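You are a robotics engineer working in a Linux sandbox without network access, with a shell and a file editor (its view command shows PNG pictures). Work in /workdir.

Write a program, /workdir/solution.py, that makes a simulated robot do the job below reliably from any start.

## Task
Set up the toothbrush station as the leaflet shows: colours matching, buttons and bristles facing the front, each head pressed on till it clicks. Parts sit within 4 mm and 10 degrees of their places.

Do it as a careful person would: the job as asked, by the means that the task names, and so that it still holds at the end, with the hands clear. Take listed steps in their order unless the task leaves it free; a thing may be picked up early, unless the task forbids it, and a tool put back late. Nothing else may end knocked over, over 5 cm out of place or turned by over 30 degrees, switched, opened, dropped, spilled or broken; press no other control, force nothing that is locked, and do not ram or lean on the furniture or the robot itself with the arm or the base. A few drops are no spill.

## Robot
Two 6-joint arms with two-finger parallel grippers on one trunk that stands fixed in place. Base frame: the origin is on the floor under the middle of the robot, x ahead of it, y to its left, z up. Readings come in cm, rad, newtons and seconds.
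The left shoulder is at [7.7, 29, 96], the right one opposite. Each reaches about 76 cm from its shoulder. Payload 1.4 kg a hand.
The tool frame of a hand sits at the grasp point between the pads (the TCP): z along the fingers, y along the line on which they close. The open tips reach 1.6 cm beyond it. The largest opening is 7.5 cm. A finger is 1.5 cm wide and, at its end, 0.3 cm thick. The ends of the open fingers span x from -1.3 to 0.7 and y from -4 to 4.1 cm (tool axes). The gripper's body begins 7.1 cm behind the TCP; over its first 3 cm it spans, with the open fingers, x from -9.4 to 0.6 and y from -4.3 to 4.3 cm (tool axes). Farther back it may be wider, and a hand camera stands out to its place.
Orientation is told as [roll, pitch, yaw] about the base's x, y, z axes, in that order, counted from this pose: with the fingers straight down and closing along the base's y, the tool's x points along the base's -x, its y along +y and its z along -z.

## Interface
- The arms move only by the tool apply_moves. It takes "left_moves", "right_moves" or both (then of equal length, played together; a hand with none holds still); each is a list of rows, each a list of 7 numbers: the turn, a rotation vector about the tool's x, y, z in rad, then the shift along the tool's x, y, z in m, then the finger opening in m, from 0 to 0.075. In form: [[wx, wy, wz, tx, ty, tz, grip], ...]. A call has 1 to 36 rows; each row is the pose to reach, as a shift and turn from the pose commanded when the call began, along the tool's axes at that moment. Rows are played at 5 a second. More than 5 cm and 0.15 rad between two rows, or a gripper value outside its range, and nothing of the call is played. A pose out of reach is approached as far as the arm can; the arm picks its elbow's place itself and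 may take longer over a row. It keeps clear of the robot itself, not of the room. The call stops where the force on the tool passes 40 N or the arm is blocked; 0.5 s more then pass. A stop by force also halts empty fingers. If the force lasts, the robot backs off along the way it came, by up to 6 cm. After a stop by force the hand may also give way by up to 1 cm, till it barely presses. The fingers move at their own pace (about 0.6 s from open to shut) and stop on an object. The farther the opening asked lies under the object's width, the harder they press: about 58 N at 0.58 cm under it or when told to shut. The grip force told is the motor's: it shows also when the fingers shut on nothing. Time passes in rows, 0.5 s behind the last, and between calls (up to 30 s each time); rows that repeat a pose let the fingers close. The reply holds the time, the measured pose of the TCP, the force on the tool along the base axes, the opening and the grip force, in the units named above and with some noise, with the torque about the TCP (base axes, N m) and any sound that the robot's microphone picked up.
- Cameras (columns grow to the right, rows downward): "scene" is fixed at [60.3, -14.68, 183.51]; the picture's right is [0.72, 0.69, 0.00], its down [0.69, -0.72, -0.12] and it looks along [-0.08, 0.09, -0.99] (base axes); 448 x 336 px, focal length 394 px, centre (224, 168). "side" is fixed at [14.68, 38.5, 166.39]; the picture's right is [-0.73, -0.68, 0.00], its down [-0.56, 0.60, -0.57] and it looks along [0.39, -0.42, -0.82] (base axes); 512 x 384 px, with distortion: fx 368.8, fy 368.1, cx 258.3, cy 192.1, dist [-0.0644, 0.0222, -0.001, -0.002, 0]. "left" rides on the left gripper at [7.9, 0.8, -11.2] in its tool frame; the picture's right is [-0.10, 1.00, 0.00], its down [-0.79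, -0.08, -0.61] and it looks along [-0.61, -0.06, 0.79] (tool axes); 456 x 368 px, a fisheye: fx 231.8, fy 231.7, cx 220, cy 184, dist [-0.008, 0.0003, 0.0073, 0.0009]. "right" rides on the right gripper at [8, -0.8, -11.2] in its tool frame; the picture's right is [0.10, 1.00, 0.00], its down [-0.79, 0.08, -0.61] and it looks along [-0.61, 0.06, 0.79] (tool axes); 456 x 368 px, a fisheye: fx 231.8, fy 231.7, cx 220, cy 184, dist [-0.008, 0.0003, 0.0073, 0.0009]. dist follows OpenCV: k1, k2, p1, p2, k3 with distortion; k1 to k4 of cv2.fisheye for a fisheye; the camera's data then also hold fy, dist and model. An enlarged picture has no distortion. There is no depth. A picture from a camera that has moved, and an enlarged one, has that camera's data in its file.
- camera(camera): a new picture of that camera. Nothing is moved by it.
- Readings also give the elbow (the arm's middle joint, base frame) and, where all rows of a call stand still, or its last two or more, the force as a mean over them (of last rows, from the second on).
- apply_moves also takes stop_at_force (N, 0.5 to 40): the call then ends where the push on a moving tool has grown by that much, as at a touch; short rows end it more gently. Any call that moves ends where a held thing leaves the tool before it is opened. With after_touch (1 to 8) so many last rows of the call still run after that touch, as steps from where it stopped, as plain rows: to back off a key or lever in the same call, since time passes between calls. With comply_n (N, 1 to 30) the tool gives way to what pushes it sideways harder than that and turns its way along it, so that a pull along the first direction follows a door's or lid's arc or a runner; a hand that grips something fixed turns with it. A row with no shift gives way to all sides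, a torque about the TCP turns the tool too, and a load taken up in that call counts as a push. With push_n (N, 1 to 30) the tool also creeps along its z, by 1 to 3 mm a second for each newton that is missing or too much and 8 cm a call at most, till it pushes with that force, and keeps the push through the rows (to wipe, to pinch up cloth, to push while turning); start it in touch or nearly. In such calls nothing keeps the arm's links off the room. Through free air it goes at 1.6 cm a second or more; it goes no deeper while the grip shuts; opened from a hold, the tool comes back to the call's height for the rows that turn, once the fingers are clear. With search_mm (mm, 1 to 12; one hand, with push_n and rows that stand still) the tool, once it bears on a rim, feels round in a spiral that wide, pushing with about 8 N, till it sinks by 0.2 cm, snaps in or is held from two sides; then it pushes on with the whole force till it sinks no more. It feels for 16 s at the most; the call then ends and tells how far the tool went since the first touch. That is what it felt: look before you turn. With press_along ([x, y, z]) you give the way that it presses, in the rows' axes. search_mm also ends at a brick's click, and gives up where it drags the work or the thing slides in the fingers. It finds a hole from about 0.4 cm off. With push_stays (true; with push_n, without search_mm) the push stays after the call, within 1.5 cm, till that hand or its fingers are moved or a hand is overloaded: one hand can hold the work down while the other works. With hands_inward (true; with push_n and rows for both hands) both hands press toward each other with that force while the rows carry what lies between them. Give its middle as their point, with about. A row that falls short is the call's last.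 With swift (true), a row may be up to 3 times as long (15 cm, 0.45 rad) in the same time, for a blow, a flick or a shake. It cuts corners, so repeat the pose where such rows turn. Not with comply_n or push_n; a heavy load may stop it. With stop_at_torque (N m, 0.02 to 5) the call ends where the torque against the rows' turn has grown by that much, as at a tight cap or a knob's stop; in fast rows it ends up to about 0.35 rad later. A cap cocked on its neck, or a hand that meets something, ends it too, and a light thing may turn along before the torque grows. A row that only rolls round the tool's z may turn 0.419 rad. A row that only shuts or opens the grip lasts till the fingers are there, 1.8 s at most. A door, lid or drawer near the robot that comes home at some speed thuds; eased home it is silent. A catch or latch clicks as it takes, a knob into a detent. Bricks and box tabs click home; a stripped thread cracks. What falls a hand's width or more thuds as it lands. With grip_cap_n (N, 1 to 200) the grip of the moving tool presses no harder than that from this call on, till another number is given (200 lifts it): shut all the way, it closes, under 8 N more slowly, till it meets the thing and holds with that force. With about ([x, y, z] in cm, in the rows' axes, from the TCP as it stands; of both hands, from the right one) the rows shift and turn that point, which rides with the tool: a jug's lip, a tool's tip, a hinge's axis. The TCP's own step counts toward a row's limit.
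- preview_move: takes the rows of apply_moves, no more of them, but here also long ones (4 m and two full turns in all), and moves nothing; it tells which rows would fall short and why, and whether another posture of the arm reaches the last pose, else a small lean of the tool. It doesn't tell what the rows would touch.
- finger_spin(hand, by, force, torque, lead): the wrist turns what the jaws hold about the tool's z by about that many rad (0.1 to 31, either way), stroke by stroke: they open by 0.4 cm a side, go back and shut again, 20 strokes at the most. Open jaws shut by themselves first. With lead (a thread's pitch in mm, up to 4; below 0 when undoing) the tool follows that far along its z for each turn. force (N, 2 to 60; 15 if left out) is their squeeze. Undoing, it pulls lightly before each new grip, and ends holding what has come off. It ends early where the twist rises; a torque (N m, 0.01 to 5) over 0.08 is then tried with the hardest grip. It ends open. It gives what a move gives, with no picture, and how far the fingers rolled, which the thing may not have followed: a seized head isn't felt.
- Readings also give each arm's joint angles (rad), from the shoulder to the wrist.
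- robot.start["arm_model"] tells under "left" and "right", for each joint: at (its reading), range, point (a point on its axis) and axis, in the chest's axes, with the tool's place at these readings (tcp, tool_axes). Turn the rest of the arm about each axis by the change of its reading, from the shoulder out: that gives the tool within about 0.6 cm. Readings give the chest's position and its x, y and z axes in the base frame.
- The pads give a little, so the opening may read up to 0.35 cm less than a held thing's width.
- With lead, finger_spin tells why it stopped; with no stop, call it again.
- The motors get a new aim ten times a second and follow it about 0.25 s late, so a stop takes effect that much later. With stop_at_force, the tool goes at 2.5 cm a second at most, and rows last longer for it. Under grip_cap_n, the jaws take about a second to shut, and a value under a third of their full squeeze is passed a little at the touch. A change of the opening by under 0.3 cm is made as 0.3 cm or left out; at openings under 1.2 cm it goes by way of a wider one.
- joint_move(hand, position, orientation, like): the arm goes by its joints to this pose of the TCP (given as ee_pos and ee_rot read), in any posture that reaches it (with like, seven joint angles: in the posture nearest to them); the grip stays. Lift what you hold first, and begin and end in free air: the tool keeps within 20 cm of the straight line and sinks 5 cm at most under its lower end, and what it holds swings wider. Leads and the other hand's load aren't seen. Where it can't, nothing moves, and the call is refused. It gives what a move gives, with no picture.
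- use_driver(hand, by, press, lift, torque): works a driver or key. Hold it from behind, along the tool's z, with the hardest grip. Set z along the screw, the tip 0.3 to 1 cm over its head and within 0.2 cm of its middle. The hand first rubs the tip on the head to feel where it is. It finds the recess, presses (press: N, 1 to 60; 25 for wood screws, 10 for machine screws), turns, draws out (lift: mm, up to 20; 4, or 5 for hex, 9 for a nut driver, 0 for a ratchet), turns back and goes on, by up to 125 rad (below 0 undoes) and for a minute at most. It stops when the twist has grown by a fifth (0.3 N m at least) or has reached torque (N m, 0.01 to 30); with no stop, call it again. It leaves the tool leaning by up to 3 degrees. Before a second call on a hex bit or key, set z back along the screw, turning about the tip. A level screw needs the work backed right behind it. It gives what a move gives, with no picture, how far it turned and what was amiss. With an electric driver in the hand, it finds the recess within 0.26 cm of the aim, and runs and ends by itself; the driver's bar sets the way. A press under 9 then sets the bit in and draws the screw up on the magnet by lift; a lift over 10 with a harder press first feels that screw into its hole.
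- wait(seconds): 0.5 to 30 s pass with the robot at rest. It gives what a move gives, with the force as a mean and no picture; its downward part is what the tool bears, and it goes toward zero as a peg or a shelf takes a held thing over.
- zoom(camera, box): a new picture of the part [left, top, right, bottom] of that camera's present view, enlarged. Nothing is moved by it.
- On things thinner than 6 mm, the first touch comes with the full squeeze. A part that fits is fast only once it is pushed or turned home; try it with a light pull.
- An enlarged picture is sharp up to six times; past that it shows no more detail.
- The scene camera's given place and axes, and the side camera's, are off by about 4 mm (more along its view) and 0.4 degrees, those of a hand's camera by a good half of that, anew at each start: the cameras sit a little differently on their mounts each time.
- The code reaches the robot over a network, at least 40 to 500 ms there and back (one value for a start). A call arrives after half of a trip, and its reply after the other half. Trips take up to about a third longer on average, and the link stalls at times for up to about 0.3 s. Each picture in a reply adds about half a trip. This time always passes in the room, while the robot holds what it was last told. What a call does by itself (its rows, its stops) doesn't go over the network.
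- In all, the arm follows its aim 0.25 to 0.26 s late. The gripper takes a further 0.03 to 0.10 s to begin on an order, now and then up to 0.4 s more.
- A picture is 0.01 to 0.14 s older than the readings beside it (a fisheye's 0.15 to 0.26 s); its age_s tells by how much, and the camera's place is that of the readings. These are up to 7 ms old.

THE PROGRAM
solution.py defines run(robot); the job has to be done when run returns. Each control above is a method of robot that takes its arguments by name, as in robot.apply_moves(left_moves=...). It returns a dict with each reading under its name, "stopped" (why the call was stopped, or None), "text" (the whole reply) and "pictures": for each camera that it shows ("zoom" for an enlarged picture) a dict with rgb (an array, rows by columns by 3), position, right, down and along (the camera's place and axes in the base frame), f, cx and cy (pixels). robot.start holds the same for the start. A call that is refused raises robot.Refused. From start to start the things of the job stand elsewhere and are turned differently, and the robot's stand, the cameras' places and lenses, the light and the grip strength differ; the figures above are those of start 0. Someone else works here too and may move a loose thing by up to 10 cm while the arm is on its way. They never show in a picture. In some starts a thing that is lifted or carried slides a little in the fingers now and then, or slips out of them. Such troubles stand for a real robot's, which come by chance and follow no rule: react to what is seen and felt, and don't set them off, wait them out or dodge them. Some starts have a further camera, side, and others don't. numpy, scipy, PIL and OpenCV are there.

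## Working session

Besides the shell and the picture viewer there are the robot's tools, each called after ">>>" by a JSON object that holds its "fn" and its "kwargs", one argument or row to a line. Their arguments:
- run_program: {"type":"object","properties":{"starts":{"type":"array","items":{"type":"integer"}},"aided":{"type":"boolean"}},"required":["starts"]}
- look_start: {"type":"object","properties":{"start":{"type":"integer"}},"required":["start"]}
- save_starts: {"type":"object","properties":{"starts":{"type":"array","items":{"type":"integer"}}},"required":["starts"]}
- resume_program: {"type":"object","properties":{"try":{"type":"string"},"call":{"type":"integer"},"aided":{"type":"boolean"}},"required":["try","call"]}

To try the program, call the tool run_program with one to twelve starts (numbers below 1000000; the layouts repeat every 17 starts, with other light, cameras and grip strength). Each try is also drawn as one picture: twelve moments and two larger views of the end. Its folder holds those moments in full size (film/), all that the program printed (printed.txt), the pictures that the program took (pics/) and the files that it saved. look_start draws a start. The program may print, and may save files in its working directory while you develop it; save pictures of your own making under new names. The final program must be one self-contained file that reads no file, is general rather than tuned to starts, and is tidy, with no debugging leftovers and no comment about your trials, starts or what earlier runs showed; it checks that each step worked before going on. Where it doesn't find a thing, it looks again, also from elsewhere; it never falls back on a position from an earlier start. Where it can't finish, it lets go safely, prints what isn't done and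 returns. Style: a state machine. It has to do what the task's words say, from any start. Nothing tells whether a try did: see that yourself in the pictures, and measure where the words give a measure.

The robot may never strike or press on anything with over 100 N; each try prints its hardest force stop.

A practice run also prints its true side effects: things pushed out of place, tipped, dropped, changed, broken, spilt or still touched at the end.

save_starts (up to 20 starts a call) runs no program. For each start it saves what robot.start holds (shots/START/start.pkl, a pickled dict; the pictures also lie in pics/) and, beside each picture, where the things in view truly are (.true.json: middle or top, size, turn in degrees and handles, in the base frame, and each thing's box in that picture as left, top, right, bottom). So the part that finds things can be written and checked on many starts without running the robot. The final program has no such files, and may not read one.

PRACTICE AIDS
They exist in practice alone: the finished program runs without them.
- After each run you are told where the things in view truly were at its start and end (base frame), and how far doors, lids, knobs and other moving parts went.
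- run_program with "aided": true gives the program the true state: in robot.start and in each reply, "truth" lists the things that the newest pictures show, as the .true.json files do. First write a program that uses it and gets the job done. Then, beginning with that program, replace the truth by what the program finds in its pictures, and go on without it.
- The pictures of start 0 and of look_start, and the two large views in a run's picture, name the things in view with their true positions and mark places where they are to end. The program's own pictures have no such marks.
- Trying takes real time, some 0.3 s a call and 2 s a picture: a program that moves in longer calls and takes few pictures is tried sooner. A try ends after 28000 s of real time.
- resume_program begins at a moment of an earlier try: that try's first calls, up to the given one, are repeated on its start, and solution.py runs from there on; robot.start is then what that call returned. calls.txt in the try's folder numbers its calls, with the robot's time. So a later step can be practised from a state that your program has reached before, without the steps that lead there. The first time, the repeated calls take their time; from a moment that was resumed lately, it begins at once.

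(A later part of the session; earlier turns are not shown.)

```bash
cd /workdir; cat src/p5_world.py
```

```text
# --------------------------------------------------------------------- world

class Body:
    """A rigid thing, placed relative to a parent: the table, a hand or another thing."""

    def __init__(self, name, kind, shape, colour=None):
        self.name, self.kind, self.shape, self.colour = name, kind, shape, colour
        self.middle = LENGTH.get(kind, 0) / 2 * EZ
        self.parent, self.local, self.sure = None, Pose(), False
        self.solids = [part for part in shape if part.solid]
        self.skin = np.vstack([np.zeros((0, 3))] + [part.skin() for part in self.solids])

    def bounds(self, pose):
        corners = pose.out(np.vstack([part.corners for part in self.solids]))
        return corners.min(0), corners.max(0)

    def flip(self):
        return Pose(2 * self.middle, turn(np.pi * EX))

    def lookalikes(self):
        """Changes of its pose that leave its outline much the same."""
        spins = [Pose(R=yawed(a)) for a in (range(0, 360, 45) if self.kind in FACED else [0])]
        return spins + [self.flip() @ spin for spin in spins if not self.sure and self.kind in FACED + ("beaker",)]

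    def nudge(self, twist):
        about = Pose(self.middle)
        self.local = (self.local @ about).nudged(twist) @ about.inverse()


def spread(shift, degrees, axes=np.eye(3)):
    """A pose's covariance from its standard deviations along the given axes."""
    root = lever(np.zeros(3), np.zeros(3), axes) * np.r_[np.ones(3) * shift,
                                                         np.ones(3) * np.radians(degrees)]
    return root @ root.T


class World:
    """One Kalman filter over both arms' errors and the poses of all things."""

    def __init__(self, arms):
        self.arms, self.bodies, self.slots = arms, {}, {}
        self.cov = np.zeros((0, 0))
        self.rng = np.random.default_rng(0)
        for side in arms:
            self.reset(side, np.diag(ARM_SPREAD ** 2))

    def reset(self, name, cov):
        if name not in self.slots:
            self.slots[name] = slice(len(self.cov), len(self.cov) + len(cov))
            self.cov = np.pad(self.cov, (0, len(cov)))
        slot = self.slots[name]
        self.cov[slot] = self.cov[:, slot] = 0
        self.cov[slot, slot] = cov

    def loosen(self, name, cov):
        self.cov[self.slots[name], self.slots[name]] += cov

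    def put(self, body, parent, local, cov):
        body.parent, body.local = parent, local
        self.bodies[body.name] = body
        self.reset(body.name, cov)

    def hand_over(self, name, parent):
        """Ties a thing to another parent, where it is and with all that is known about it."""
        body, point = self.bodies[name], self.middle(name)
        A = lever(point, point, self.pose(parent).R).T @ (self.rates(name, point) - self.rates(parent, point))
        body.parent, body.local = parent, self.pose(parent).inverse() @ self.pose(name)
        slot, shared = self.slots[name], A @ self.cov
        self.cov[slot], self.cov[:, slot] = shared, shared.T
        self.cov[slot, slot] = shared @ A.T

    def forget(self, name):
        for child in [body for body in self.bodies.values() if body.parent == name]:
            self.forget(child.name)
        self.bodies.pop(name, None)

    def arm_moved(self, arm, moved):
        keep = np.ones(len(ARM_SPREAD))
        keep[PLAY] = np.exp(-np.maximum(abs(moved) - 0.001, 0) / 0.004)
        keep[REST] = np.exp(-(norm(moved) / 1.0) ** 1.5)
        slot = self.slots[arm.side]
        arm.errors *= keep
        self.cov[slot] *= keep[:, None]
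        self.cov[:, slot] *= keep
        self.cov[slot, slot] += np.diag((1 - keep ** 2) * ARM_SPREAD ** 2)

    def pose(self, name):
        if name is None:
            return Pose()
        if name in self.arms:
            return self.arms[name].hand()
        return self.pose(self.bodies[name].parent) @ self.bodies[name].local

    def middle(self, name):
        return self.pose(name).out(self.bodies[name].middle)

    def eye(self, arm):
        return arm.hand() @ arm.eye_in_hand()

    def parts(self):
        return [body for body in self.bodies.values() if body.kind in LENGTH]

    def rates(self, name, point):
        """How a thing's twist about a point changes with the state."""
        if name in self.arms:
            found = np.zeros((6, len(self.cov)))
            found[:, self.slots[name]] = lever(self.pose(name).p, point) @ self.arms[name].hand_rates()
            return found
        if name is None:
            return np.zeros((6, len(self.cov)))
        parent = self.bodies[name].parent
        found = self.rates(parent, point)
        found[:, self.slots[name]] += lever(self.middle(name), point, self.pose(parent).R)
        return found

    def seen_rates(self, name, arm):
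        """How a thing's twist about its middle, as a hand's camera sees it, changes with the state."""
        point = self.middle(name)
        found = self.rates(name, point) - self.rates(arm.side, point)
        found[:, self.slots[arm.side]][:, MOUNT] -= lever(self.eye(arm).p, point, arm.hand().R)
        return found

    def doubt(self, name, other, point):
        """The largest standard deviation (cm) of a point of one thing relative to another."""
        A = (self.rates(name, point) - self.rates(other, point))[:3]
        return float(np.sqrt(np.linalg.eigvalsh(A @ self.cov @ A.T)[-1]))

    def turn_doubt(self, name):
        """The standard deviations (degrees) of a thing's turn about its own axes."""
        A = self.pose(name).R.T @ self.rates(name, self.middle(name))[3:]
        return np.degrees(np.sqrt(np.diag(A @ self.cov @ A.T)))

    def apply(self, step):
        for side, arm in self.arms.items():
            arm.errors += step[self.slots[side]]
        for name, body in self.bodies.items():
            body.nudge(step[self.slots[name]])

    def update(self, model, information, pull, floor=0.0):
        """An iterated Kalman step. model() gives the offset from the measurement and its rates;
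        the measurement's cost is offset.information.offset / 2 - pull.offset."""
        total = np.zeros(len(self.cov))
        for _ in range(4):
            offset, A = model()
            PA = self.cov @ A.T
            blend = np.linalg.inv(np.eye(len(A)) + information @ (A @ PA + floor))
            step = PA @ blend @ (pull - information @ (offset - A @ total)) - total
            self.apply(step)
            total += step
            if abs(A @ step).max() < 0.02:
                break
        self.cov -= PA @ blend @ information @ PA.T
        self.cov = (self.cov + self.cov.T) / 2

    def visible_edges(self, picture, body, pose):
        """The edges of a thing at this pose that nothing known hides, and how many it has in all."""
        eye = picture.eye.p
        own_eye = pose.into(eye)
        step = np.clip(6 * norm(own_eye - body.middle) / picture.f, 0.12, 1.0)
        parts = []
        for part in body.shape:
            edges = part.edges(own_eye, step)
            for other in body.shape if part.solid else ():
                if other.solid and len(edges):
                    edges = edges[~other.hides(edges.place, own_eye, -0.04)]
            parts.append(edges)
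        edges = Edges.join(parts).placed(pose)
        whole = len(edges)
        edges = edges[picture.shows(edges.place)]
        return edges[~self.hidden(edges.place, eye, [body.name])], whole

    def hidden(self, points, eye, but, arms=None):
        """Which points lie behind an arm or a known thing, as the eye sees them."""
        hidden = np.zeros(len(points), bool)
        if not len(points):
            return hidden
        for arm in self.arms.values() if arms is None else arms:
            hidden |= arm.hides(points, eye)
        way = unit(points - eye)
        for other in self.bodies.values():
            if other.name not in but and other.kind != "leaflet":
                pose = self.pose(other.name)
                for part in other.solids:
                    if norm(square_to(pose.out(part.centre) - eye, way)).min() < part.size + 0.1:
                        hidden |= part.hides(pose.into(points), pose.into(eye), 0.1)
        return hidden

    def search(self, picture, edges, middle, prior):
        """The twist, within the prior, that best lays the edges over their colours."""
        edges = edges[self.rng.permutation(len(edges))[:120]]
        at, normal, _ = picture.across(edges)
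        J = np.stack([(picture.project(edges.place + 1e-3 * (e[:3] + cross(e[3:], edges.place - middle)))
                       - at) / 1e-3 for e in np.eye(6)], 2)
        root = np.linalg.cholesky(prior + 1e-12 * np.eye(6))
        J = np.float32(J @ root)
        mean, shape = np.zeros(6), 1.3 * np.eye(6)
        radius = norm(at - at.mean(0)).mean()
        for _ in range(7):
            scatter = np.sqrt(((np.einsum("nd,ndk->nk", normal, J) @ shape) ** 2).sum(1).mean())
            if scatter < 1.2:
                break
            blur = np.clip(0.25 * scatter, 1.0, max(0.2 * radius, 2.0))
            tried = mean + self.rng.normal(size=(900, 6)) @ shape.T
            where = at + (np.float32(tried) @ J.reshape(-1, 6).T).reshape(len(tried), -1, 2)
            score = 0.5 * ramp(picture.edge_distance(where, normal), 2 * blur + 0.5, 0).sum(1)
            score -= 0.002 * len(edges) * (tried ** 2).sum(1)
            for colour in set(edges.colour) - {"any"}:
                image, k = cv2.GaussianBlur(picture.match(colour), (0, 0), blur), edges.colour == colour
                gap = (blur + 1) * normal[k]
                score += (picture.sample(image, where[:, k] - gap)
                          - picture.sample(image, where[:, k] + gap)).sum(1)
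            best = tried[np.argsort(-score)[:30]]
            mean = best[:10].mean(0)
            shape = np.linalg.cholesky(1.4 * np.cov(best.T) + 1e-6 * np.eye(6))
        return root @ mean

    def match(self, picture, body, pose, prior):
        """Fits a thing's edges to a picture, beginning at a pose with a prior covariance."""
        about = Pose(body.middle)
        first = now = pose @ about
        edges, whole = self.visible_edges(picture, body, pose)
        if len(edges) < 12:
            return Match()
        variances, axes = np.linalg.eigh(prior[3:, 3:])
        shrink = np.eye(6)
        shrink[3:, 3:] = axes * np.minimum(1, 0.4 / np.sqrt(variances)) @ axes.T
        prior = shrink @ prior @ shrink.T
        now = now.nudged(self.search(picture, edges, now.p, prior))
        stiffness = np.zeros((7, 7))
        stiffness[:6, :6], stiffness[6, 6] = np.linalg.inv(prior + 1e-12 * np.eye(6)), 1 / 0.3 ** 2
        for reach in (6, 4, 3, 2):
            edges, whole = self.visible_edges(picture, body, now @ about.inverse())
            if len(edges) < 12:
                return Match()
            offset, sharp, fits, blended, rate = picture.find_edges(edges, reach)
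            J = np.c_[rate, cross(edges.place - now.p, rate), np.ones(len(rate))]
            noise = np.hypot(0.5, 0.02 * norm(rate))
            drift, x = np.r_[first.to(now), 0], np.zeros(7)
            for gate in (3 * reach, 1.5 * reach, reach, 0.7 * reach):
                miss = offset - J @ x
                weight = np.maximum(1 - (miss / (gate * np.maximum(noise, 1))) ** 2, 0) ** 2
                weight *= sharp * (0.2 + 0.8 * fits)
                JW = J.T * weight / noise ** 2 * min(1, 60 / len(edges))
                x = np.linalg.solve(JW @ J + stiffness, JW @ offset - stiffness @ drift)
            now = now.nudged(x[:6])
        information, pull = JW @ J, JW @ (offset - J[:, :6] @ x[:6])
        grow = information[:6, 6] / (information[6, 6] + stiffness[6, 6])
        good = (sharp * fits > 0.3) & (abs(offset - J @ x) < 2 * noise)
        drift = first.to(now)
        return Match(now, information[:6, :6] - np.outer(grow, information[6, :6]), pull[:6] - grow * pull[6],
                     edges[good | ~blended], good[good | ~blended], whole, np.sqrt(drift @ stiffness[:6, :6] @ drift))

    def floor(self, arm, name):
        """The covariance that is left when a thing has been seen well."""
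        way = self.middle(name) - self.eye(arm).p
        floor = spread(0.008 + 0.0003 * norm(way), 0.3 if self.bodies[name].kind in LENGTH else 0.06)
        floor[:3, :3] += 0.002 ** 2 * np.outer(way, way)
        return floor

    def measure(self, picture, arm, name, jump=None):
        """Refines a known thing from a picture; the match tells whether it was there. If it fits
        badly, it is also sought as far off as jump, a covariance in its parent's axes, allows."""
        body, pose, picture.eye = self.bodies[name], self.pose(name), self.eye(arm)
        A = self.seen_rates(name, arm)
        prior = A @ self.cov @ A.T + self.floor(arm, name)
        found = self.match(picture, body, pose, prior)
        vague = not body.sure or (body.kind in FACED and self.turn_doubt(name)[2] > 15)
        if jump is None and vague and body.kind in LENGTH:
            return found
        if jump is not None and (found.quality < 0.85 or vague):
            axes = lever(pose.p, pose.p, self.pose(body.parent).R)
            changes = [Pose()] * 2 if body.parent in self.arms and not vague else [Pose()] + body.lookalikes()
            others = [self.match(picture, body, pose @ change, prior + axes @ jump @ axes.T) for change in changes]
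            best = int(np.argmax([other.merit - 1e6 * (not other.ok) for other in others]))
            if others[best].ok and others[best].merit > found.merit + (1 if vague else 4 + 0.1 * len(found.edges)):
                found, body.local = others[best], body.local @ changes[best]
                self.loosen(name, jump)
        if found.ok:
            self.absorb(picture, arm, name, found)
        return found

    def absorb(self, picture, arm, name, found):
        seen, about = picture.eye.inverse() @ found.middle, Pose(self.bodies[name].middle)

        def model():
            return (self.eye(arm) @ seen).to(self.pose(name) @ about), self.seen_rates(name, arm)
        self.update(model, found.information, found.pull, self.floor(arm, name))
        picture.eye = self.eye(arm)


class Match:
    """How a thing's edges fitted a picture."""

    def __init__(self, middle=None, information=None, pull=None, edges=(), good=(), whole=1, surprise=0.0):
        self.middle, self.information, self.pull = middle, information, pull
        self.edges, self.good, self.surprise = edges, good, surprise
        count = int(np.sum(good))
        self.quality, self.merit = count / max(len(edges), 1), 2 * count - len(edges)
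        self.ok = count >= 12 and self.quality >= 0.58 and surprise < 7
        self.clear = self.ok and count >= 24 and self.quality >= 0.68
        self.absent = len(edges) >= max(25, 0.3 * whole) and self.quality < 0.35
```

```bash
cd /workdir; cat src/p6_plan.py src/p7_rig.py
```

```text
# ------------------------------------------------------------------ planning

ROBOT_BODY = Block([-60, -50, 0], [17, 50, 93])
SIDE_ROOM = 56.0
FAR = 3.0

# For each kind of part: the heights on its axis where it may be held, the best of them, how far
# beyond the TCP its axis then lies, and by how much the fingers open to take it.
HOLDS = {"handle": ((4.3, 5.4, 6.5, 7.5, 8.7, 9.9), 7.0, 0.3, 2.0),
         "ring": ((0.5,), 0.5, 1.0, 2.0),
         "head": ((1.5, 2.0, 2.4), 1.8, 0.6, 2.2),
         "timer": ((2.5, 4.3, 6.0, 7.4), 6.5, 0.2, 2.0),
         "beaker": ((3.0, 4.4, 5.8, 7.0), 5.8, 0.0, 1.9)}
PITCHES = np.arange(-150, 151, 5)
YAWS = np.arange(-180, 180, 10)
BACK_OFF = 4.5
RELEASE = 1.2
LIFT = 3.2


def shape_distance(body, points):
    return np.min([part.distance(points) for part in body.solids], 0)


class Grasps:
    """The ways to hold a part: poses of the hand in the part's axes, by hold and by yaw."""

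    def __init__(self, body, arm):
        heights, best, depth, spare = HOLDS[body.kind]
        self.width, self.opening = WIDTH[body.kind], WIDTH[body.kind] + spare
        style, height, pitch, yaw = combinations(range(3), heights, PITCHES, YAWS)
        R, cos, sin = aim(pitch, yaw), np.cos(np.radians(pitch)), np.sin(np.radians(pitch))
        # Style 0 holds it deep in the pads. The others use the very tips, which then stay clear
        # of what it rests on: 1 if it lies, 2 if it is a ring that stands.
        overlap = min(0.8, self.width / 2 - 0.32)
        depth = np.choose(style, [depth, 1.6 + (np.maximum(0.9 * cos, -0.7 * cos) - overlap)
                                  / np.maximum(abs(sin), 0.1), 1.25])
        height = np.where(style == 2, 0.18 + 0.35 * cos + np.maximum(0.7 * sin, -0.9 * sin), height)
        self.hands = Pose(along(height, EZ) - along(depth, R[..., 2]), R)
        fits = np.choose(style, [True, (abs(sin) > 0.7) & (self.width < 3), (cos > 0.4) & (body.kind == "ring")])
        self.cost = np.where(fits, (0.15 * (height - best)) ** 2 + ramp(abs(pitch), 55, 150)
                             + 0.1 * (pitch < 0) + 0.4 * (style > 0), np.inf)
        shut, wide = arm.gripper_balls(self.width), arm.gripper_balls(self.width + RELEASE)
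        shut[FINGERS.stop:, 3] += 0.6
        for balls, back in ((shut, 0), (wide, 1), (wide, 2)):
            live = np.flatnonzero(np.isfinite(self.cost))
            points = self.hands[live].out(balls[:, :3] - back * EZ)
            self.cost[live[(shape_distance(body, points) - balls[:, 3]).min(1) < -0.03]] = np.inf


class Planner:
    """Finds postures and paths that keep the arms clear of everything known."""

    def __init__(self, world):
        self.world, self.grasps = world, {}
        self.rng = np.random.default_rng(0)

    def other(self, arm):
        return self.world.arms["right" if arm.side == "left" else "left"]

    def load(self, arm):
        return next((b for b in self.world.bodies.values() if b.parent == arm.side), None)

    def room_gaps(self, centres, radii, skip=()):
        """How far each ball is from the table and the things on it, up to FAR."""
        world = self.world
        gaps = np.minimum(centres[..., 2] - world.pose("table").p[2], SIDE_ROOM - abs(centres[..., 1]))
        gaps, radii = np.minimum(gaps - radii, FAR), np.broadcast_to(radii, gaps.shape)
        for body in world.bodies.values():
            if body.name in skip or body.parent in world.arms or not body.solids:
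                continue
            pose = world.pose(body.name)
            low, high = (corner + FAR * k for corner, k in zip(body.bounds(pose), (-1, 1)))
            close = np.nonzero((centres[..., 2] - radii < high[2]) & (centres[..., 1] - radii < high[1])
                               & (centres[..., 1] + radii > low[1]) & (centres[..., 0] + radii > low[0]))
            points, sizes, found = pose.into(centres[close]), radii[close], gaps[close]
            for part in body.solids if len(points) else ():
                near = np.flatnonzero(norm(points - part.centre) < part.size + sizes + found)
                found[near] = np.minimum(found[near], part.distance(points[near]) - sizes[near])
            gaps[close] = found
        return gaps

    def room(self, arm, q, opening, skip=(), passing=False):
        """For each posture: the room that the arm has, as a share of what it should have.
        On the way it should have more, and its load and the other arm count as well."""
        hands, joints = arm.frames(q)
        balls, (links, link_radii) = arm.gripper_balls(opening), arm.link_balls(joints)
        if passing and self.load(arm):
            skin = self.load(arm).local.out(self.load(arm).skin)
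            balls = np.vstack([np.c_[skin, np.zeros(len(skin))], balls])
        centres = np.concatenate([links[:, 7:], hands.out(balls[:, :3])], 1)
        radii = np.r_[link_radii[7:], balls[:, 3]]
        wish = np.interp(radii, (0.15, 1.0, 4.0), (1.5, 1.8, 2.8) if passing else (0.5, 1.2, 2.5))
        gaps = np.minimum(self.room_gaps(centres, radii, skip), ROBOT_BODY.distance(centres) - radii)
        ends = np.stack([centres[:, -1], hands.p], 1)
        room = np.minimum((gaps / wish).min(1), norm(ends[:, :, None] - links[:, None, :13]).min((1, 2)) - 7)
        if passing:
            theirs, their_radii = self.other(arm).balls()
            mine, bulky = (radii > 1.3) | (radii < 0.2), (their_radii > 1.3) | (their_radii < 0.2)
            apart = norm(centres[:, mine, None] - theirs[bulky]) - radii[mine, None] - their_radii[bulky]
            room = np.minimum(room, apart.min((1, 2)) / 4 - 0.25)
        return room

    # ---- paths

    def route(self, arm, goal, opening):
        """The corners of a clear path in joint space from where the arm is to a posture."""
        ends = np.array([arm.q, goal])
        first, last = self.room(arm, ends, opening, passing=True)
        if last < 0:
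            return None
        for corners in self.detours(arm, ends):
            path = between(corners, 0.03)
            tools = arm.chain(path)[0]
            way = np.r_[0, np.cumsum(norm(np.diff(tools.p, axis=0)))]
            least = np.minimum(first + 0.06 * way, last + 0.06 * (way[-1] - way)) - 0.08
            if (self.room(arm, path, opening, passing=True) > np.minimum(least, 0.9)).all():
                return corners[1:]
        return None

    def detours(self, arm, ends):
        """Paths between two postures: the straight one, then ones by ever wider ways round."""
        yield ends
        hands = arm.frames(ends)[0]
        for size in (3, 5, 8, 12, 18, 25):
            rises = [size * EZ, size * (EZ - 0.6 * EX), size * (0.7 * EZ - 0.7 * hands.axis)]
            rises += list(size * (0.6 * EZ + 0.6 * self.rng.normal(size=(8, 2, 3))))
            for rise in rises:
                vias = arm.joints_for(hands.shifted(rise))
                vias = vias[arm.leeway(vias) > 0]
                for chosen in [vias[k:k + 1] for k in range(len(vias))] + [vias] * (len(vias) == 2):
                    yield np.vstack([ends[0], chosen, ends[1]])
        for _ in range(60):
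            vias = ends + self.rng.normal(size=(2, 6)) * 0.25 - (0, 0.35, 0, 0, 0, 0)
            if arm.leeway(vias).min() > 0:
                yield np.vstack([ends[0], vias, ends[1]])

    # ---- views

    def vantages(self, arm, points, distance, cost_of_way, but, lowest):
        """Postures from which the arm's camera sees these points, the best first, with the hand
        and its camera above the height lowest. cost_of_way judges the way the camera looks."""
        target = points.mean(0)
        pitch, yaw, aside, scale = combinations(np.arange(-10, 101, 11), np.arange(-96, 97, 12),
                                                (-0.45, 0, 0.45), (0.8, 1, 1.3, 1.7))
        R = aim(pitch, yaw)
        way = turned(R, unit(np.c_[0 * aside - 0.25, aside, 0 * aside + 0.97]))
        eyes = target - along(distance * scale, way)
        hands = Pose(eyes - R @ arm.mount.p, R)
        q = arm.joints_for(hands)
        allowed = (arm.leeway(q) > 0.08) & (np.minimum(eyes[:, 2], hands.p[:, 2]) > lowest)
        cost = np.where(allowed, cost_of_way(way) + abs(np.log(scale)) + 0.4 * abs(aside)
                        + 0.08 * norm(q - arm.q), np.inf)
        order = np.argsort(cost)[:np.isfinite(cost).sum()]
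        for batch in np.split(order, range(60, len(order), 60)) if len(order) else ():
            for i in batch[self.room(arm, q[batch], arm.grip, passing=True) > 1]:
                if self.world.hidden(points, eyes[i], but, [self.other(arm)]).mean() < 0.25:
                    yield q[i]

    # ---- grasps

    def stance_cost(self, arm, body, hands, opening, lift=LIFT):
        """What it costs to take or leave a part with the hand at each of these poses: to go
        between there and above it with the part, and between there and behind it without."""
        width = WIDTH[body.kind]
        stations = [(0 * EZ, 0, opening), (lift * EZ, 0, width), (0 * EZ, BACK_OFF, opening),
                    (0 * EZ, BACK_OFF / 3, opening), (lift / 2 * EZ, 0, width)]
        cost = 3 * hands.R[:, 2, 1] ** 2 + np.where(hands.axis[:, 2] > 0.2, np.inf, 0)
        cost[(arm.leeway(arm.solve(hands)) < -0.1) | (abs(hands.R[:, 2, 1]) > 0.6)] = np.inf
        postures = np.zeros((len(stations), len(cost), 6))
        for k, (rise, back, _) in enumerate(stations):
            live = np.flatnonzero(np.isfinite(cost))
            postures[k, live] = arm.joints_for(hands[live].shifted(rise - back * hands.axis[live]))
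            leeway = arm.leeway(postures[k, live])
            cost[live] += np.where(leeway > 0.04, 0.3 * ramp(leeway, 0.5, 0) ** 2, np.inf)
        for k, (_, _, apart) in enumerate(stations):
            live = np.flatnonzero(np.isfinite(cost))
            room = self.room(arm, postures[k, live], apart, [body.name]) if len(live) else live
            cost[live] += np.where(room > 0.25, ramp(room, 1.1, 0) ** 2, np.inf)
        return cost

    def ways_to_hold(self, body, arm):
        if (body.kind, arm.side) not in self.grasps:
            self.grasps[body.kind, arm.side] = Grasps(body, arm)
        return self.grasps[body.kind, arm.side]

    def grasp_costs(self, arm, body, pose, taking, lift=LIFT):
        """The cost of each way to hold a part at this pose, by hold and by yaw."""
        grasps = self.ways_to_hold(body, arm)
        cost, live = grasps.cost / 2, np.flatnonzero(np.isfinite(grasps.cost))
        cost[live] += self.stance_cost(arm, body, pose @ grasps.hands[live],
                                       grasps.opening if taking else grasps.width + RELEASE, lift)
        return cost.reshape(-1, len(YAWS))

    def staging_costs(self, arm, body, stages, costs, taking):
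        """For each of some poses of a part: the cheapest way to hold it there, with its cost."""
        grasps, costs = self.ways_to_hold(body, arm), costs.flatten()
        live, balls = np.flatnonzero(np.isfinite(costs)), arm.gripper_balls(grasps.opening)
        hands = stages[0] @ grasps.hands[live]
        lowest = (hands.out(balls[:, :3])[..., 2] - balls[:, 3]).min(1) - stages[0].out(body.skin)[:, 2].min()
        costs[live] += np.where((hands.axis[:, 2] < -0.3) & (lowest > 0.15), 6 * hands.R[:, 2, 1] ** 2, np.inf)
        jumbled = costs + self.rng.uniform(0, 0.7, len(costs))
        best = np.argsort(jumbled)[:min(14, np.isfinite(costs).sum())]
        found = np.full((len(stages.p), len(best) + 1), np.inf)
        if len(best):
            stage, way = combinations(range(len(stages.p)), best)
            found[:, :-1] = (costs[way] + self.stance_cost(
                arm, body, stages[stage] @ grasps.hands[way],
                grasps.opening if taking else grasps.width + RELEASE)).reshape(len(found), -1)
        return found.min(1), np.r_[best, 0][found.argmin(1)]

    @staticmethod
    def attitudes(body, grasp):
        """The ways a part may be put down from a grasp: standing, and lying under the hand."""
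        side = unit(cross(EZ, grasp.R[:, 1]))
        up = -side * np.sign(side @ grasp.axis + 1e-6)
        return ([np.eye(3)] * (body.kind != "handle")
                + [np.array([EZ, cross(up, EZ), up])] * (body.kind != "ring"))

    def stages(self, body, attitude, spots, count):
        """Free poses for a part in this attitude, turned any way, on some of these spots."""
        poses = Pose(spots[self.rng.integers(len(spots), size=4 * count)],
                     yawed(self.rng.uniform(0, 360, 4 * count)) @ attitude)
        lowest = (body.skin @ attitude[2]).min()
        poses = poses.shifted(-square_to(poses.R @ body.middle, EZ) - lowest * EZ)
        skin = poses.out(body.skin)
        floor, skin[..., 2] = skin[..., 2].min(1), np.maximum(skin[..., 2], skin[..., 2].min(1)[:, None] + 1)
        board = self.world.pose("board")
        inside = (abs(board.into(skin)[..., :2]) < np.array(BOARD_HALF) - 0.7).all((1, 2))
        free = self.room_gaps(skin, 0, [body.name]).min(1) > 0.95
        return poses[np.flatnonzero(free & (inside | (floor < board.p[2] - 0.5)))[:count]]

    def transfer(self, body, goal, turn_cost, spots, lift, aside=False):
        """The next move that brings a part toward a goal: an arm, the hand's pose in the part's
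        axes, and where to put it down on the way (None: at the goal, unless it is to go aside).
        turn_cost says what it costs, by YAWS, to leave it turned at the goal. None if there is
        no such move."""
        arms, pose = list(self.world.arms.values()), self.world.pose(body.name)
        take = [self.grasp_costs(arm, body, pose, True) for arm in arms]
        leave = [self.grasp_costs(arm, body, goal, False, lift) for arm in arms]
        leave = [np.min([np.roll(costs, -yaw // 10, 1) + extra for yaw, extra in zip(YAWS, turn_cost)], 0)
                 for costs in leave]
        options = [(np.inf if aside else (a + b).min(), arm, (a + b).argmin(), None)
                   for arm, a, b in zip(arms, take, leave)]
        if min(option[0] for option in options) > 2.5:
            for arm, costs in zip(arms, take):
                options += self.staged_options(arm, body, costs, leave, spots)
        cost, arm, way, stage = min(options, key=lambda option: option[0])
        return (arm, self.ways_to_hold(body, arm).hands[way], stage) if cost < np.inf else None

    def staged_options(self, arm, body, take, leave, spots):
        """Moves that put a part down, standing or lying, where a hand can take it to the goal."""
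        if not np.isfinite(take.min()):
            return []
        options = []
        for attitude in self.attitudes(body, self.ways_to_hold(body, arm).hands[take.argmin()]):
            stages = self.stages(body, attitude, spots, 250)
            if not len(stages.p):
                continue
            first, way = self.staging_costs(arm, body, stages, take, False)
            order = np.argsort(first)[:min(150, np.isfinite(first).sum())]
            for helper, costs in zip(self.world.arms.values(), leave) if len(order) else ():
                total = 1.5 + first[order] + self.staging_costs(helper, body, stages[order], costs, True)[0]
                best = order[total.argmin()]
                options.append((total.min(), arm, way[best], stages[best]))
        return options

    def resting_place(self, arm, body, spots):
        """A free pose in which the arm can put down the part that it holds, or None."""
        grasp = body.local.inverse()
        stages = Pose.join([self.stages(body, attitude, spots, 300) for attitude in self.attitudes(body, grasp)])
        cost = self.stance_cost(arm, body, stages @ grasp, WIDTH[body.kind] + RELEASE)
        cost += 0.02 * norm(stages.p - arm.hand().p) + (stages.axis[:, 2] < 0.5)
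        return stages[cost.argmin()] if np.isfinite(cost).any() else None

# ----------------------------------------------------------------------- rig

# How far a thing may be from where it is thought to be: in the fingers, and elsewhere.
SLIP = spread([0.5, 0.03, 0.5], [2, 8, 2])
SHIFT = spread(0.5, 7)


class Setback(Exception):
    """A step has not gone as planned."""


class Rig:
    """The robot's two arms and cameras, with the world as it is known."""

    def __init__(self, robot):
        self.robot = robot
        self.arms = {side: Arm(robot.start, side) for side in ("left", "right")}
        self.world = World(self.arms)
        self.planner = Planner(self.world)

    # ---- moving

    def send(self, arm, rows, **how):
        rows = np.c_[turn_of(rows.R), rows.p / 100, np.full(len(rows.p), arm.grip / 100)]
        try:
            reply = self.robot.apply_moves(**{arm.side + "_moves": rows.round(6).tolist()}, **how)
        except self.robot.Refused as refusal:
            raise Setback("a move of the %s arm was refused: %s" % (arm.side, refusal)) from None
        self.world.arm_moved(arm, arm.read(reply))
        if reply["stopped"]:
            arm.anchor()
            raise Setback(reply["stopped"])
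        return reply

    def play(self, arm, postures, free=True, **how):
        """Moves through joint postures, one a row, leading each joint by its friction's lag.
        What a free move falls short by is made up for in the next ones."""
        aims, before = [], arm.q
        for step in np.diff(np.vstack([arm.q, postures]), axis=0):
            arm.trend = np.clip(arm.trend + step / STIR, -1, 1)
            aims.append(arm.trend * FRICTION_LAG + arm.bias)
        aims = postures + np.array(aims)
        reply = self.send(arm, arm.chain(arm.told)[0].inverse() @ arm.chain(aims)[0], **how)
        arm.told, short = aims[-1], postures[-1] - arm.q
        if free and abs(short).max() > 0.08:
            arm.anchor()
            raise Setback("the %s arm did not get where it was sent" % arm.side)
        if free:
            arm.bias += short * (0.4 + 0.5 * ramp(norm(arm.q - before), 0.05, 0.5))
        return reply

    def stay(self, arm, rows=2, **how):
        return self.send(arm, Pose(np.zeros((rows, 3))), **how)

    def set_grip(self, arm, opening, force=200):
        arm.grip = opening
        self.stay(arm, grip_cap_n=force)

    def follow(self, arm, corners, pace=3.5, **how):
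        """Goes by straight lines in joint space through postures, at up to pace cm a row."""
        path = between(np.vstack([arm.q, corners]), 0.02)
        tools = arm.chain(path)[0]
        steps = tools[:-1].to(tools[1:])
        size = np.maximum(norm(steps[:, :3]) / pace, norm(steps[:, 3:]) / min(0.11, 0.04 * pace))
        way = np.r_[0, np.cumsum(size + 1e-9)]
        count = int(way[-1]) + 2
        marks = np.r_[(np.arange(1, count) - 0.5) / (count - 1), 1, 1] * way[-1]
        postures = np.array([np.interp(marks, way, joint) for joint in path.T]).T
        for rows in np.array_split(postures, len(postures) // 34 + 1):
            self.play(arm, rows, **how)

    def glide(self, arm, hand, pace=1.0, **how):
        """Moves the hand on a straight line to a pose."""
        self.follow(arm, arm.joints_for(line(arm.hand(), hand, 1.0)), pace, **how)

    def settle(self, arm, hand, within, tries):
        """Closes the gap that friction leaves between the hand and a pose."""
        for _ in range(tries):
            miss = arm.hand().to(hand)
            if norm(miss[:3]) < within and norm(miss[3:]) < within / 8:
                break
            self.play(arm, np.tile(arm.joints_for(hand), (2, 1)))

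    def travel(self, arm, q, grip=None):
        """Goes to a posture by a clear path, with the other arm out of the way if need be."""
        opening = max(arm.opening, grip or 0)
        route = self.planner.route(arm, q, opening)
        other = self.planner.other(arm)
        if route is None and norm(other.q - self.parking(other)) > 0.1:
            way = self.planner.route(other, self.parking(other), other.opening)
            if way is not None:
                self.follow(other, way)
                route = self.planner.route(arm, q, opening)
        if route is None:
            raise Setback("there is no clear path for the %s arm" % arm.side)
        load, arm.grip = self.planner.load(arm), arm.grip if grip is None else grip
        self.follow(arm, route, 2.5 if load else 3.5)
        if load:
            self.world.loosen(load.name, spread([0.06, 0.01, 0.06], [0.2, 0.8, 0.2]))

    @staticmethod
    def parking(arm):
        return arm.solve(Pose([28, arm.sign * 42, 105], aim(20, arm.sign * 25)))

    def park(self, arm):
        if norm(arm.q - self.parking(arm)) > 0.1:
            self.travel(arm, self.parking(arm))

    # ---- looking

    def view(self, arm, points, distance, cost_of_way, but=(), lowest=0.0):
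        """Brings a camera to where it sees these points. False if there is no such place."""
        for q in itertools.islice(self.planner.vantages(arm, points, distance, cost_of_way, but, lowest), 4):
            route = self.planner.route(arm, q, arm.opening)
            if route is not None:
                self.follow(arm, route)
                return True
        return False

    def look(self, arm, points):
        """An enlarged picture of these points from a hand's camera."""
        data = self.robot.zoom(camera=arm.side, box=arm.window(points))["pictures"]["zoom"]
        picture = Picture(data, arm.gains)
        q = arm.solve(picture.eye @ arm.mount.inverse())
        self.world.arm_moved(arm, q - arm.q)
        arm.q, picture.eye = q, self.world.eye(arm)
        return picture

    def see(self, arm, names, margin=1.0, points=None):
        """Pictures some things, or these points of them, and measures them. Returns their matches."""
        world = self.world
        if points is None:
            points = np.vstack([world.pose(name).out(world.bodies[name].skin) for name in names])
        margin += min(2.5 * world.doubt(names[0], arm.side, points.mean(0)), 3)
        return self.measure(arm, self.look(arm, star(points[:, None], margin).reshape(-1, 3)), names)

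    def measure(self, arm, picture, names):
        """Refines all that a picture shows. A part that is missing from it is no longer sure."""
        world, matches = self.world, {}
        bodies = [world.bodies["station"], world.bodies["board"]]
        for body in bodies + sorted(world.parts(), key=lambda part: part.name not in names):
            jump = None if body.name not in names else SLIP if body.parent in self.arms else SHIFT
            matches[body.name] = world.measure(picture, arm, body.name, jump)
            if matches[body.name].absent and body.kind in LENGTH and body.parent not in self.arms:
                body.sure = False
        return [matches[name] for name in names]
```

```bash
cd /workdir; cat src/p8_scout.py; cat dev.py
```

```text
# ------------------------------------------------------------------ scouting

# Views that take in the table: the point looked at (from the station, y toward the arm's own
# side) and the way the camera looks.
ROUND = [((0, 8), (0.6, -0.3, -0.7)), ((0, 24), (0.3, 0.1, -0.9)), ((0, 16), (0.4, -0.7, -0.6)),
         ((-12, 22), (0.2, -0.3, -0.9)), ((6, 24), (0.8, 0.2, -0.6))]
HEADROOM = 12.0
VOXEL = 0.6


class Scout(Rig):
    """Finds the station, the board, the leaflet and the parts."""

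    def __init__(self, robot):
        super().__init__(robot)
        self.album, self.spots, self.mirages = [], None, {}
        self.rng = np.random.default_rng(0)
        lowest = min(arm.hand().p[2] for arm in self.arms.values())
        self.world.put(Body("table", "table", []), None, Pose((lowest - 15) * EZ), spread(0, 0))

    def level(self):
        return self.world.pose("table").p[2]

    def field(self, arm):
        """Points that span the useful part of a hand camera's view."""
        return self.world.eye(arm).out(np.transpose(combinations((-20, 20), (-20, 5), (15,))))

    # ---- the station

    def station_guesses(self, picture):
        """Poses and socket colours of the station: wherever three coloured rims lie in a row."""
        blobs = [[cv2.minAreaRect(outline)[:2] + (colour,) for outline in cv2.findContours(
            np.uint8(picture.match(colour) > 0.5), cv2.RETR_EXTERNAL, cv2.CHAIN_APPROX_NONE)[0]
            if len(outline) >= 20] for colour in COLOURS]
        eye = picture.eye.p
        for triple in itertools.product(*blobs):
            pixels, sizes, colours = zip(*triple)
            at = picture.on_level(pixels, eye[2] - 1)
            order = np.argsort(-at[:, 1])
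            at = eye + (at[order] - eye) * norm(SOCKETS[0] - SOCKETS[2]) / max(norm(at[order[0]] - at[order[2]]), 1e-6)
            widths = np.max(sizes, 1)[order] * picture.eye.into(at)[:, 2] / picture.f
            if norm(at[1] - at.mean(0)) < 0.5 and (abs(widths - 3.8) < 1.3).all():
                R = yawed(heading(at[0] - at[2]) - 90)
                yield Pose(at.mean(0) - R @ SOCKETS[1], R), [colours[k] for k in order]

    def sight_station(self, arm, picture):
        """Measures the station where it is expected, or else wherever the picture shows it."""
        world = self.world
        known = "station" in world.bodies
        if known and world.doubt("station", arm.side, world.middle("station")) < 0.8:
            if self.measure(arm, picture, ["station"])[0].ok:
                return True
        guesses = [(Body("station", "station", station_shape(colours), colours), pose)
                   for pose, colours in self.station_guesses(picture)][:6]
        former = world.bodies.pop("station") if known and not world.parts() else None
        matches = [world.match(picture, body, pose, spread(0.6, 4)) for body, pose in guesses]
        if former:
            world.bodies["station"] = former
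        good = [k for k, match in enumerate(matches) if match.clear]
        if not good:
            return False
        best = max(good, key=lambda k: matches[k].merit)
        if not known:
            self.set_up(*guesses[best])
        elif norm(matches[best].middle.p - world.middle("station")) > 1 + 4 * world.doubt(
                "station", arm.side, world.middle("station")):
            world.loosen("station", spread([8, 8, 0], [0, 0, 20]))
        world.absorb(picture, arm, "station", matches[best])
        self.measure(arm, picture, ["board"])
        return True

    def set_up(self, station, pose):
        """Begins the world with the station, and the board and the table under it."""
        world, rise = self.world, (STATION_HEIGHT + BOARD_HEIGHT) * EZ
        world.put(world.bodies["table"], None, Pose(pose.p * EZ - rise), spread([0, 0, 4], 0.03))
        world.put(station, "table", Pose(square_to(pose.p, EZ) + rise, pose.R),
                  spread([5, 5, 0.02], [0.05, 0.05, 8]))
        world.put(Body("board", "board", board_shape()), "station", Pose(-STATION_HEIGHT * EZ),
                  spread([1.5, 1.5, 0.01], [0.02, 0.02, 3]))
        world.hand_over("board", "table")
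        station.sure = world.bodies["board"].sure = True

    def find_station(self):
        """Looks over the table from high up, from one place after another, for the station."""
        for pitch, yaw, y in ((22, -10, 14), (40, -25, 22), (8, 0, 8), (30, 20, 12)):
            for arm in self.arms.values():
                self.park(self.planner.other(arm))
                self.travel(arm, arm.solve(Pose([36, arm.sign * y, 104], aim(pitch, arm.sign * yaw))))
                if self.sight_station(arm, self.look(arm, self.field(arm))):
                    return True
        return False

    # ---- pictures of the table

    def photograph(self, arm, target, way, distance=32):
        """Adds a wide and a narrow picture of a place, taken looking this way, to the album."""
        other, way = self.planner.other(arm), unit(way)
        self.park(other)
        if self.view(arm, star(target, 1), distance, lambda ways: 3 * norm(ways - way), list(self.world.bodies),
                     self.level() + HEADROOM):
            for points in (self.field(arm), star(target, 15)):
                picture = self.look(arm, points)
                self.sight_station(arm, picture)
                picture.arm, picture.q = arm, arm.q
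                picture.open = self.uncovered(picture, self.arms.values(), list(self.world.bodies))
                self.album.append(picture)

    def go_round(self, jitter=0.0):
        """Fills the album with views of the whole table."""
        self.album = []
        for arm in self.arms.values():
            for (x, y), way in ROUND:
                target = self.world.pose("station").out([x, arm.sign * y, -STATION_HEIGHT])
                self.photograph(arm, target + self.rng.normal(size=3) * (25, 25, 0) * jitter,
                                np.multiply(way, (1, arm.sign, 1)) + self.rng.normal(size=3) * jitter)

    def go_about(self, place):
        """Fills the album with views of one place."""
        self.album = []
        place = np.r_[place[:2], self.level()]
        for arm in sorted(self.arms.values(), key=lambda arm: arm.sign * place[1]):
            for way in ((0.3, -0.6, -0.8), (0.6, 0.3, -0.8)):
                self.photograph(arm, place, np.multiply(way, (1, arm.sign, 1)))

    def uncovered(self, picture, arms, but):
        """A mask of the pixels in which neither these arms nor known things hide the table."""
        u, v = np.meshgrid(*[(np.arange(76) + 0.5) * size / 76 - 0.5 for size in picture.size])
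        way = picture.rays(np.c_[u.ravel(), v.ravel()])
        ends = picture.eye.p + along((picture.eye.p[2] - self.level()) / np.maximum(-way[:, 2], 0.2), way)
        covered = self.world.hidden(ends, picture.eye.p, but, arms).reshape(u.shape)
        return cv2.resize(np.float32(~ndimage.binary_dilation(covered)), tuple(picture.size))

    def likeness(self, colour):
        """A function that tells how well points have this colour wherever the album shows them."""
        layers = []
        for picture in self.album:
            picture.eye = picture.arm.frames(picture.q)[0] @ picture.arm.eye_in_hand()
            shown = picture.open * self.uncovered(picture, [], ["station", "board"])
            shown[[0, -1]] = shown[:, [0, -1]] = 0
            weight = shown * np.float32(np.sqrt(picture.f / 300))
            layers.append((picture, np.dstack([weight * picture.match(colour), weight])))

        def judge(points):
            flat = points.reshape(-1, 3)
            rows = np.float32(np.pad(flat, ((0, -len(flat) % 500), (0, 0)))).reshape(-1, 500, 3)
            total = sum(picture.sample(layer, picture.quick_pixels(rows)) for picture, layer in layers)
            return (total[..., 0] / (total[..., 1] + 0.5)).ravel()[:len(flat)].reshape(points.shape[:-1])
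        return judge

    # ---- the room

    def map_table(self):
        """Finds the leaflet, and the spots where a part can be put down."""
        world, wood, board = self.world, self.likeness("wood"), self.world.pose("board")
        x, y, yaw = combinations(np.arange(11, 36, 0.7), np.arange(-35, 36, 1.0), np.arange(-30, 31, 2.0))
        tried = board @ Pose(np.c_[x, y, 0 * x - BOARD_HEIGHT], yawed(yaw))
        before = [(-0.8, y, 0) for y in range(-20, 21, 8)] + [(1.5, y, 0) for y in (-22.5, 22.5)]
        behind = [(0.8, y, 0) for y in range(-20, 21, 8)] + [(1.5, y, 0) for y in (-20, 20)]
        score = wood(tried.out(before)).mean(1) - wood(tried.out(behind)).mean(1)
        if score.max() > 0.4:
            pose = world.pose("table").inverse() @ tried[score.argmax()] @ Pose(R=LEAFLET_LEAN)
            world.put(Body("leaflet", "leaflet", leaflet_shape()), "table", pose, spread(0, 0))
        x, y = np.meshgrid(np.arange(-40, 15, 1.5), np.arange(-60, 61, 1.5))
        on_board = (abs(x) < BOARD_HALF[0]) & (abs(y) < BOARD_HALF[1])
        by_board = (abs(x) < BOARD_HALF[0] + 2) & (abs(y) < BOARD_HALF[1] + 2)
        points = board.out(np.dstack([x, y, np.where(on_board, 0, -BOARD_HEIGHT)]))
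        firm = ndimage.binary_fill_holes(by_board | (wood(points) > 0.3))
        self.spots = board.into(points[ndimage.binary_erosion(firm, np.ones((11, 11))) | on_board])

    def free_spots(self):
        return self.world.pose("board").out(self.spots)

    # ---- parts

    def spot(self, body):
        """Puts a part where the album shows it best, as a guess. False if it shows it nowhere."""
        world, judge = self.world, self.likeness("cream" if body.colour == "pale" else body.colour)
        grid = np.stack(np.meshgrid(np.arange(17, 85, VOXEL), np.arange(-SIDE_ROOM, SIDE_ROOM, VOXEL),
                                    self.level() + np.arange(0.5, 8, 0.9), indexing="ij"), -1)
        filled, span = judge(grid), int((WIDTH[body.kind] + 4) / VOXEL)
        lumps = np.maximum(filled - ndimage.uniform_filter(filled, (span, span, 1)) - 0.15, 0).ravel() ** 3
        if lumps.sum() == 0:
            return False
        seeds = grid.reshape(-1, 3)[self.rng.choice(len(lumps), 12000, p=lumps / lumps.sum())]
        inner, outer = (np.vstack(points) - body.middle for points in
                        zip(*[part.probes(body.colour) for part in body.shape if isinstance(part, Lathe)]))
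        outer = outer[shape_distance(body, outer + body.middle) > 0.5]
        tilt = self.rng.choice([0, 0, 90, 90, 90, np.nan], len(seeds))
        leaning = np.isnan(tilt)
        tilt[leaning] = self.rng.uniform(0, 180, leaning.sum())
        angles = np.c_[self.rng.uniform(0, 360, len(seeds)), tilt, self.rng.uniform(0, 360, len(seeds))]
        state = np.c_[seeds - turned(self.attitude(angles), inner[self.rng.integers(len(inner), size=len(seeds))]),
                      angles, leaning]
        for count, shift in ((400, 0.6), (200, 0.4), (100, 0.25), (50, 0.15), (1, 0)):
            poses = Pose(state[:, :3], self.attitude(state[:, 3:6]))
            inside = poses.out(inner)
            score = judge(inside).mean(1) - 0.8 * judge(poses.out(outer)).mean(1) - 0.03 * state[:, 6]
            score -= 0.2 * ramp(inside[..., 2].min(1) - self.level(), 5.5, 7)
            score -= (self.planner.room_gaps(inside[:, ::3], 0, ["board"]) < -0.3).mean(1)
            for mirage in self.mirages.get(body.name, ()):
                score -= 0.3 * (norm(poses.p - mirage) < 2)
            best = np.argsort(-score)[:count]
            state = np.repeat(state[best], 12, 0)
            steps = self.rng.normal(size=state.shape) * shift * (1, 1, 1, 12, 12, 40, 0)
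            steps[::12], steps[:, 4] = 0, steps[:, 4] * state[:, 6]
            state += steps
        if score.max() < 0.18:
            return False
        pose = self.right_way_up(body, poses[best[0]] @ Pose(-body.middle))
        cov = spread(0.3, 0) + spread(0, [8 if state[0, 6] else 3, 3, 3], yawed(state[0, 3] + 90))
        cov += spread(0, [0, 0, 60 * (body.kind in FACED)], pose.R)
        body.sure = False
        world.put(body, "table", world.pose("table").inverse() @ pose, cov)
        return True

    @staticmethod
    def attitude(angles):
        """Rotations from (bearing, tilt, spin about the own axis), in degrees."""
        return yawed(angles[:, 0]) @ turn(along(np.radians(angles[:, 1]), EY)) @ yawed(angles[:, 2])

    def right_way_up(self, body, pose):
        """Of a part with two like ends, the top is the upper one; or, if it lies, the one away from the board."""
        away = np.sign(self.world.pose("board").into(pose.out(body.middle))[0]) * self.world.pose("board").R[:, 0]
        alike = body.kind in ("ring", "timer")
        return pose @ body.flip() if alike and pose.axis @ (EZ + 0.5 * away) < 0 else pose

    def examine(self, name, views=3):
        """Looks at a part closely, from several sides if need be. It is sure once it was seen
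        clearly, and is known well enough to be taken or judged. Returns whether it was there."""
        world, body = self.world, self.world.bodies[name]
        arms = sorted(self.arms.values(), key=lambda arm: -arm.sign * world.middle(name)[1])
        ways, seen, missed = [], 0, 0
        for arm in [arms[0]] + ([arms[0], arms[1]] * views)[:views - 1]:
            pose = world.pose(name)
            face = pose.R[:, 0] if body.kind in FACED else unit(EX - EZ)

            def cost_of_way(way):
                return (3 * (way[:, 2] + 0.7) ** 2 - 0.5 * way @ face + (way @ pose.axis) ** 2
                        + sum(3 * ramp(angle_between(way, old), 60, 0) for old in ways))
            self.park(self.planner.other(arm))
            if not self.view(arm, pose.out(body.skin[::7]), 22, cost_of_way, [name, body.parent, "station", "board"],
                             self.level() + HEADROOM):
                continue
            ways.append(world.middle(name) - world.eye(arm).p)
            match, = self.see(arm, [name], 2.5)
            seen, missed = seen + match.clear, missed + match.absent
            if missed or (seen and self.known(body)):
                break
        body.sure = seen > 0 and not missed
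        return body.sure

    def known(self, body):
        doubts = self.world.turn_doubt(body.name)
        return (self.world.doubt(body.name, "station", self.world.middle(body.name)) < 0.12
                and doubts[:2].max() < 3 and (body.kind not in FACED or doubts[2] < 3))

import pickle,time,traceback
np.set_printoptions(precision=2,suppress=True,linewidth=250)
LOG=open('log.txt','w'); STATE={'call':0,'pic':0,'truth':None,'t0':time.time(),'data':None}
def say(*a): print(*a,file=LOG,flush=True)
class Tap:
    def __init__(s,r): s.r=r; s.start=r.start; s.Refused=r.Refused
    def __getattr__(s,k):
        def f(**kw):
            r=getattr(s.r,k)(**kw); STATE['call']+=1
            if 'truth' in r and r.get('pictures'): STATE['truth']=r['truth']
            if k=='zoom': STATE['data']=r['pictures']['zoom']
            if k in('apply_moves','wait'):
                h='left' if 'left_moves' in kw else 'right'; rows=kw.get(h+'_moves',[[0]*7])
                extra={a:b for a,b in r.items() if not a.startswith(('left_','right_','chest','stopped in')) and 'allow a turn' not in a and a not in('t','text','pictures','stopped','truth')}
                say('  #%d t%.0f %s n%d d%.2f g%.2f'%(STATE['call'],r['t'],h[0],len(rows),100*norm(np.array(rows[-1][3:6])),100*rows[-1][6]),{a:b for a,b in kw.items() if 'moves' not in a} or '',np.array(r[h+'_ee_pos']),'F',np.array(r[h+'_force']),'op',r[h+'_opening'],r[h+'_grasp_force'],('STOP '+r['stopped'][:75]) if r['stopped'] else '',extra or '')
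            return r
        return f
def snapshot(W):
    return dict(arms={h:(a.q.copy(),a.errors.copy(),a.opening) for h,a in W.arms.items()},cov=W.cov.astype(np.float32),slots=dict(W.slots),bodies=[(b.name,b.kind,b.colour,b.parent,b.local.p.copy(),b.local.R.copy()) for b in W.bodies.values()])
_wm=World.measure
def _measure(self,picture,arm,name,*a,**k):
    e=self.eye(arm); m=_wm(self,picture,arm,name,*a,**k); e2=picture.eye; picture.eye=e
    if len(m.edges): m.px=picture.project(m.edges.place)
    picture.eye=e2; return m
World.measure=_measure
_look=Rig.look
def _l(self,arm,points):
    p=_look(self,arm,points); STATE['pic']+=1; p.number=STATE['pic']
    d={k:v for k,v in STATE['data'].items() if k!='rgb'}
    pickle.dump((arm.side,STATE['call'],d,snapshot(self.world),STATE['truth']),open('s%03d.pkl'%p.number,'wb')); cv2.imwrite('s%03d.png'%p.number,STATE['data']['rgb'][:,:,::-1])
    return p
Rig.look=_l
_rm=Rig.measure
def _m(self,arm,p,names,*a,**k):
    W=self.world; before=arm.hand(); mid={n:W.middle(n)-W.pose('station').p for n in names if n in W.bodies and 'station' in W.bodies}
    M=_rm(self,arm,p,names,*a,**k); d=before.to(arm.hand())
    say('v%03d #%d'%(p.number,STATE['call']),arm.side[0],'f%d'%p.f,'hand %.2f %.2f'%(norm(d[:3]),np.degrees(norm(d[3:]))),' '.join('%s%s:%.2f/%.0f/%d'%('*'*(n in names),n.replace(' ','_'),m.quality,m.surprise,len(m.edges)) for n,m in M.items() if len(m.edges) or n in names),' '.join('%s d%s'%(n[:9],10*(W.middle(n)-W.pose('station').p-c)) for n,c in mid.items() if n in W.bodies and n not in('station','board')))
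    im=cv2.resize(np.uint8(np.clip(p.rgb[:,:,::-1]*255,0,255)),None,fx=1.5,fy=1.5,interpolation=cv2.INTER_CUBIC)
    for m in M.values():
        for u,g in zip(getattr(m,'px',()),m.good):
            cv2.circle(im,tuple(np.round(((u+.5)*1.5-.5)*16).astype(int)),16,((0,255,0) if m.ok else (255,255,0)) if g else (0,0,255),-1,cv2.LINE_AA,4)
    cv2.imwrite('v%03d.jpg'%p.number,im); return M
Rig.measure=_m
_send=Rig.send; FORCES=[]
def _s(self,arm,rows,**how):
    cmd=arm.solve(arm.chain(arm.told)[0]@rows[-1]); r=_send(self,arm,rows,**how); h=arm.side
    FORCES.append((STATE['call'],h,cmd,arm.q.copy(),r[h+'_force'],r.get(h+'_mean force'),r[h+'_torque'],r['stopped'])); return r
Rig.send=_s
_run=run
def run(robot):
    pickle.dump(dict(robot.start),open('start.pkl','wb'))
    try: _run(Tap(robot))
    except Exception: say(traceback.format_exc()); raise
    finally: pickle.dump(FORCES,open('forces.pkl','wb')); say('real',time.time()-STATE['t0'],'cpu',time.process_time())
```

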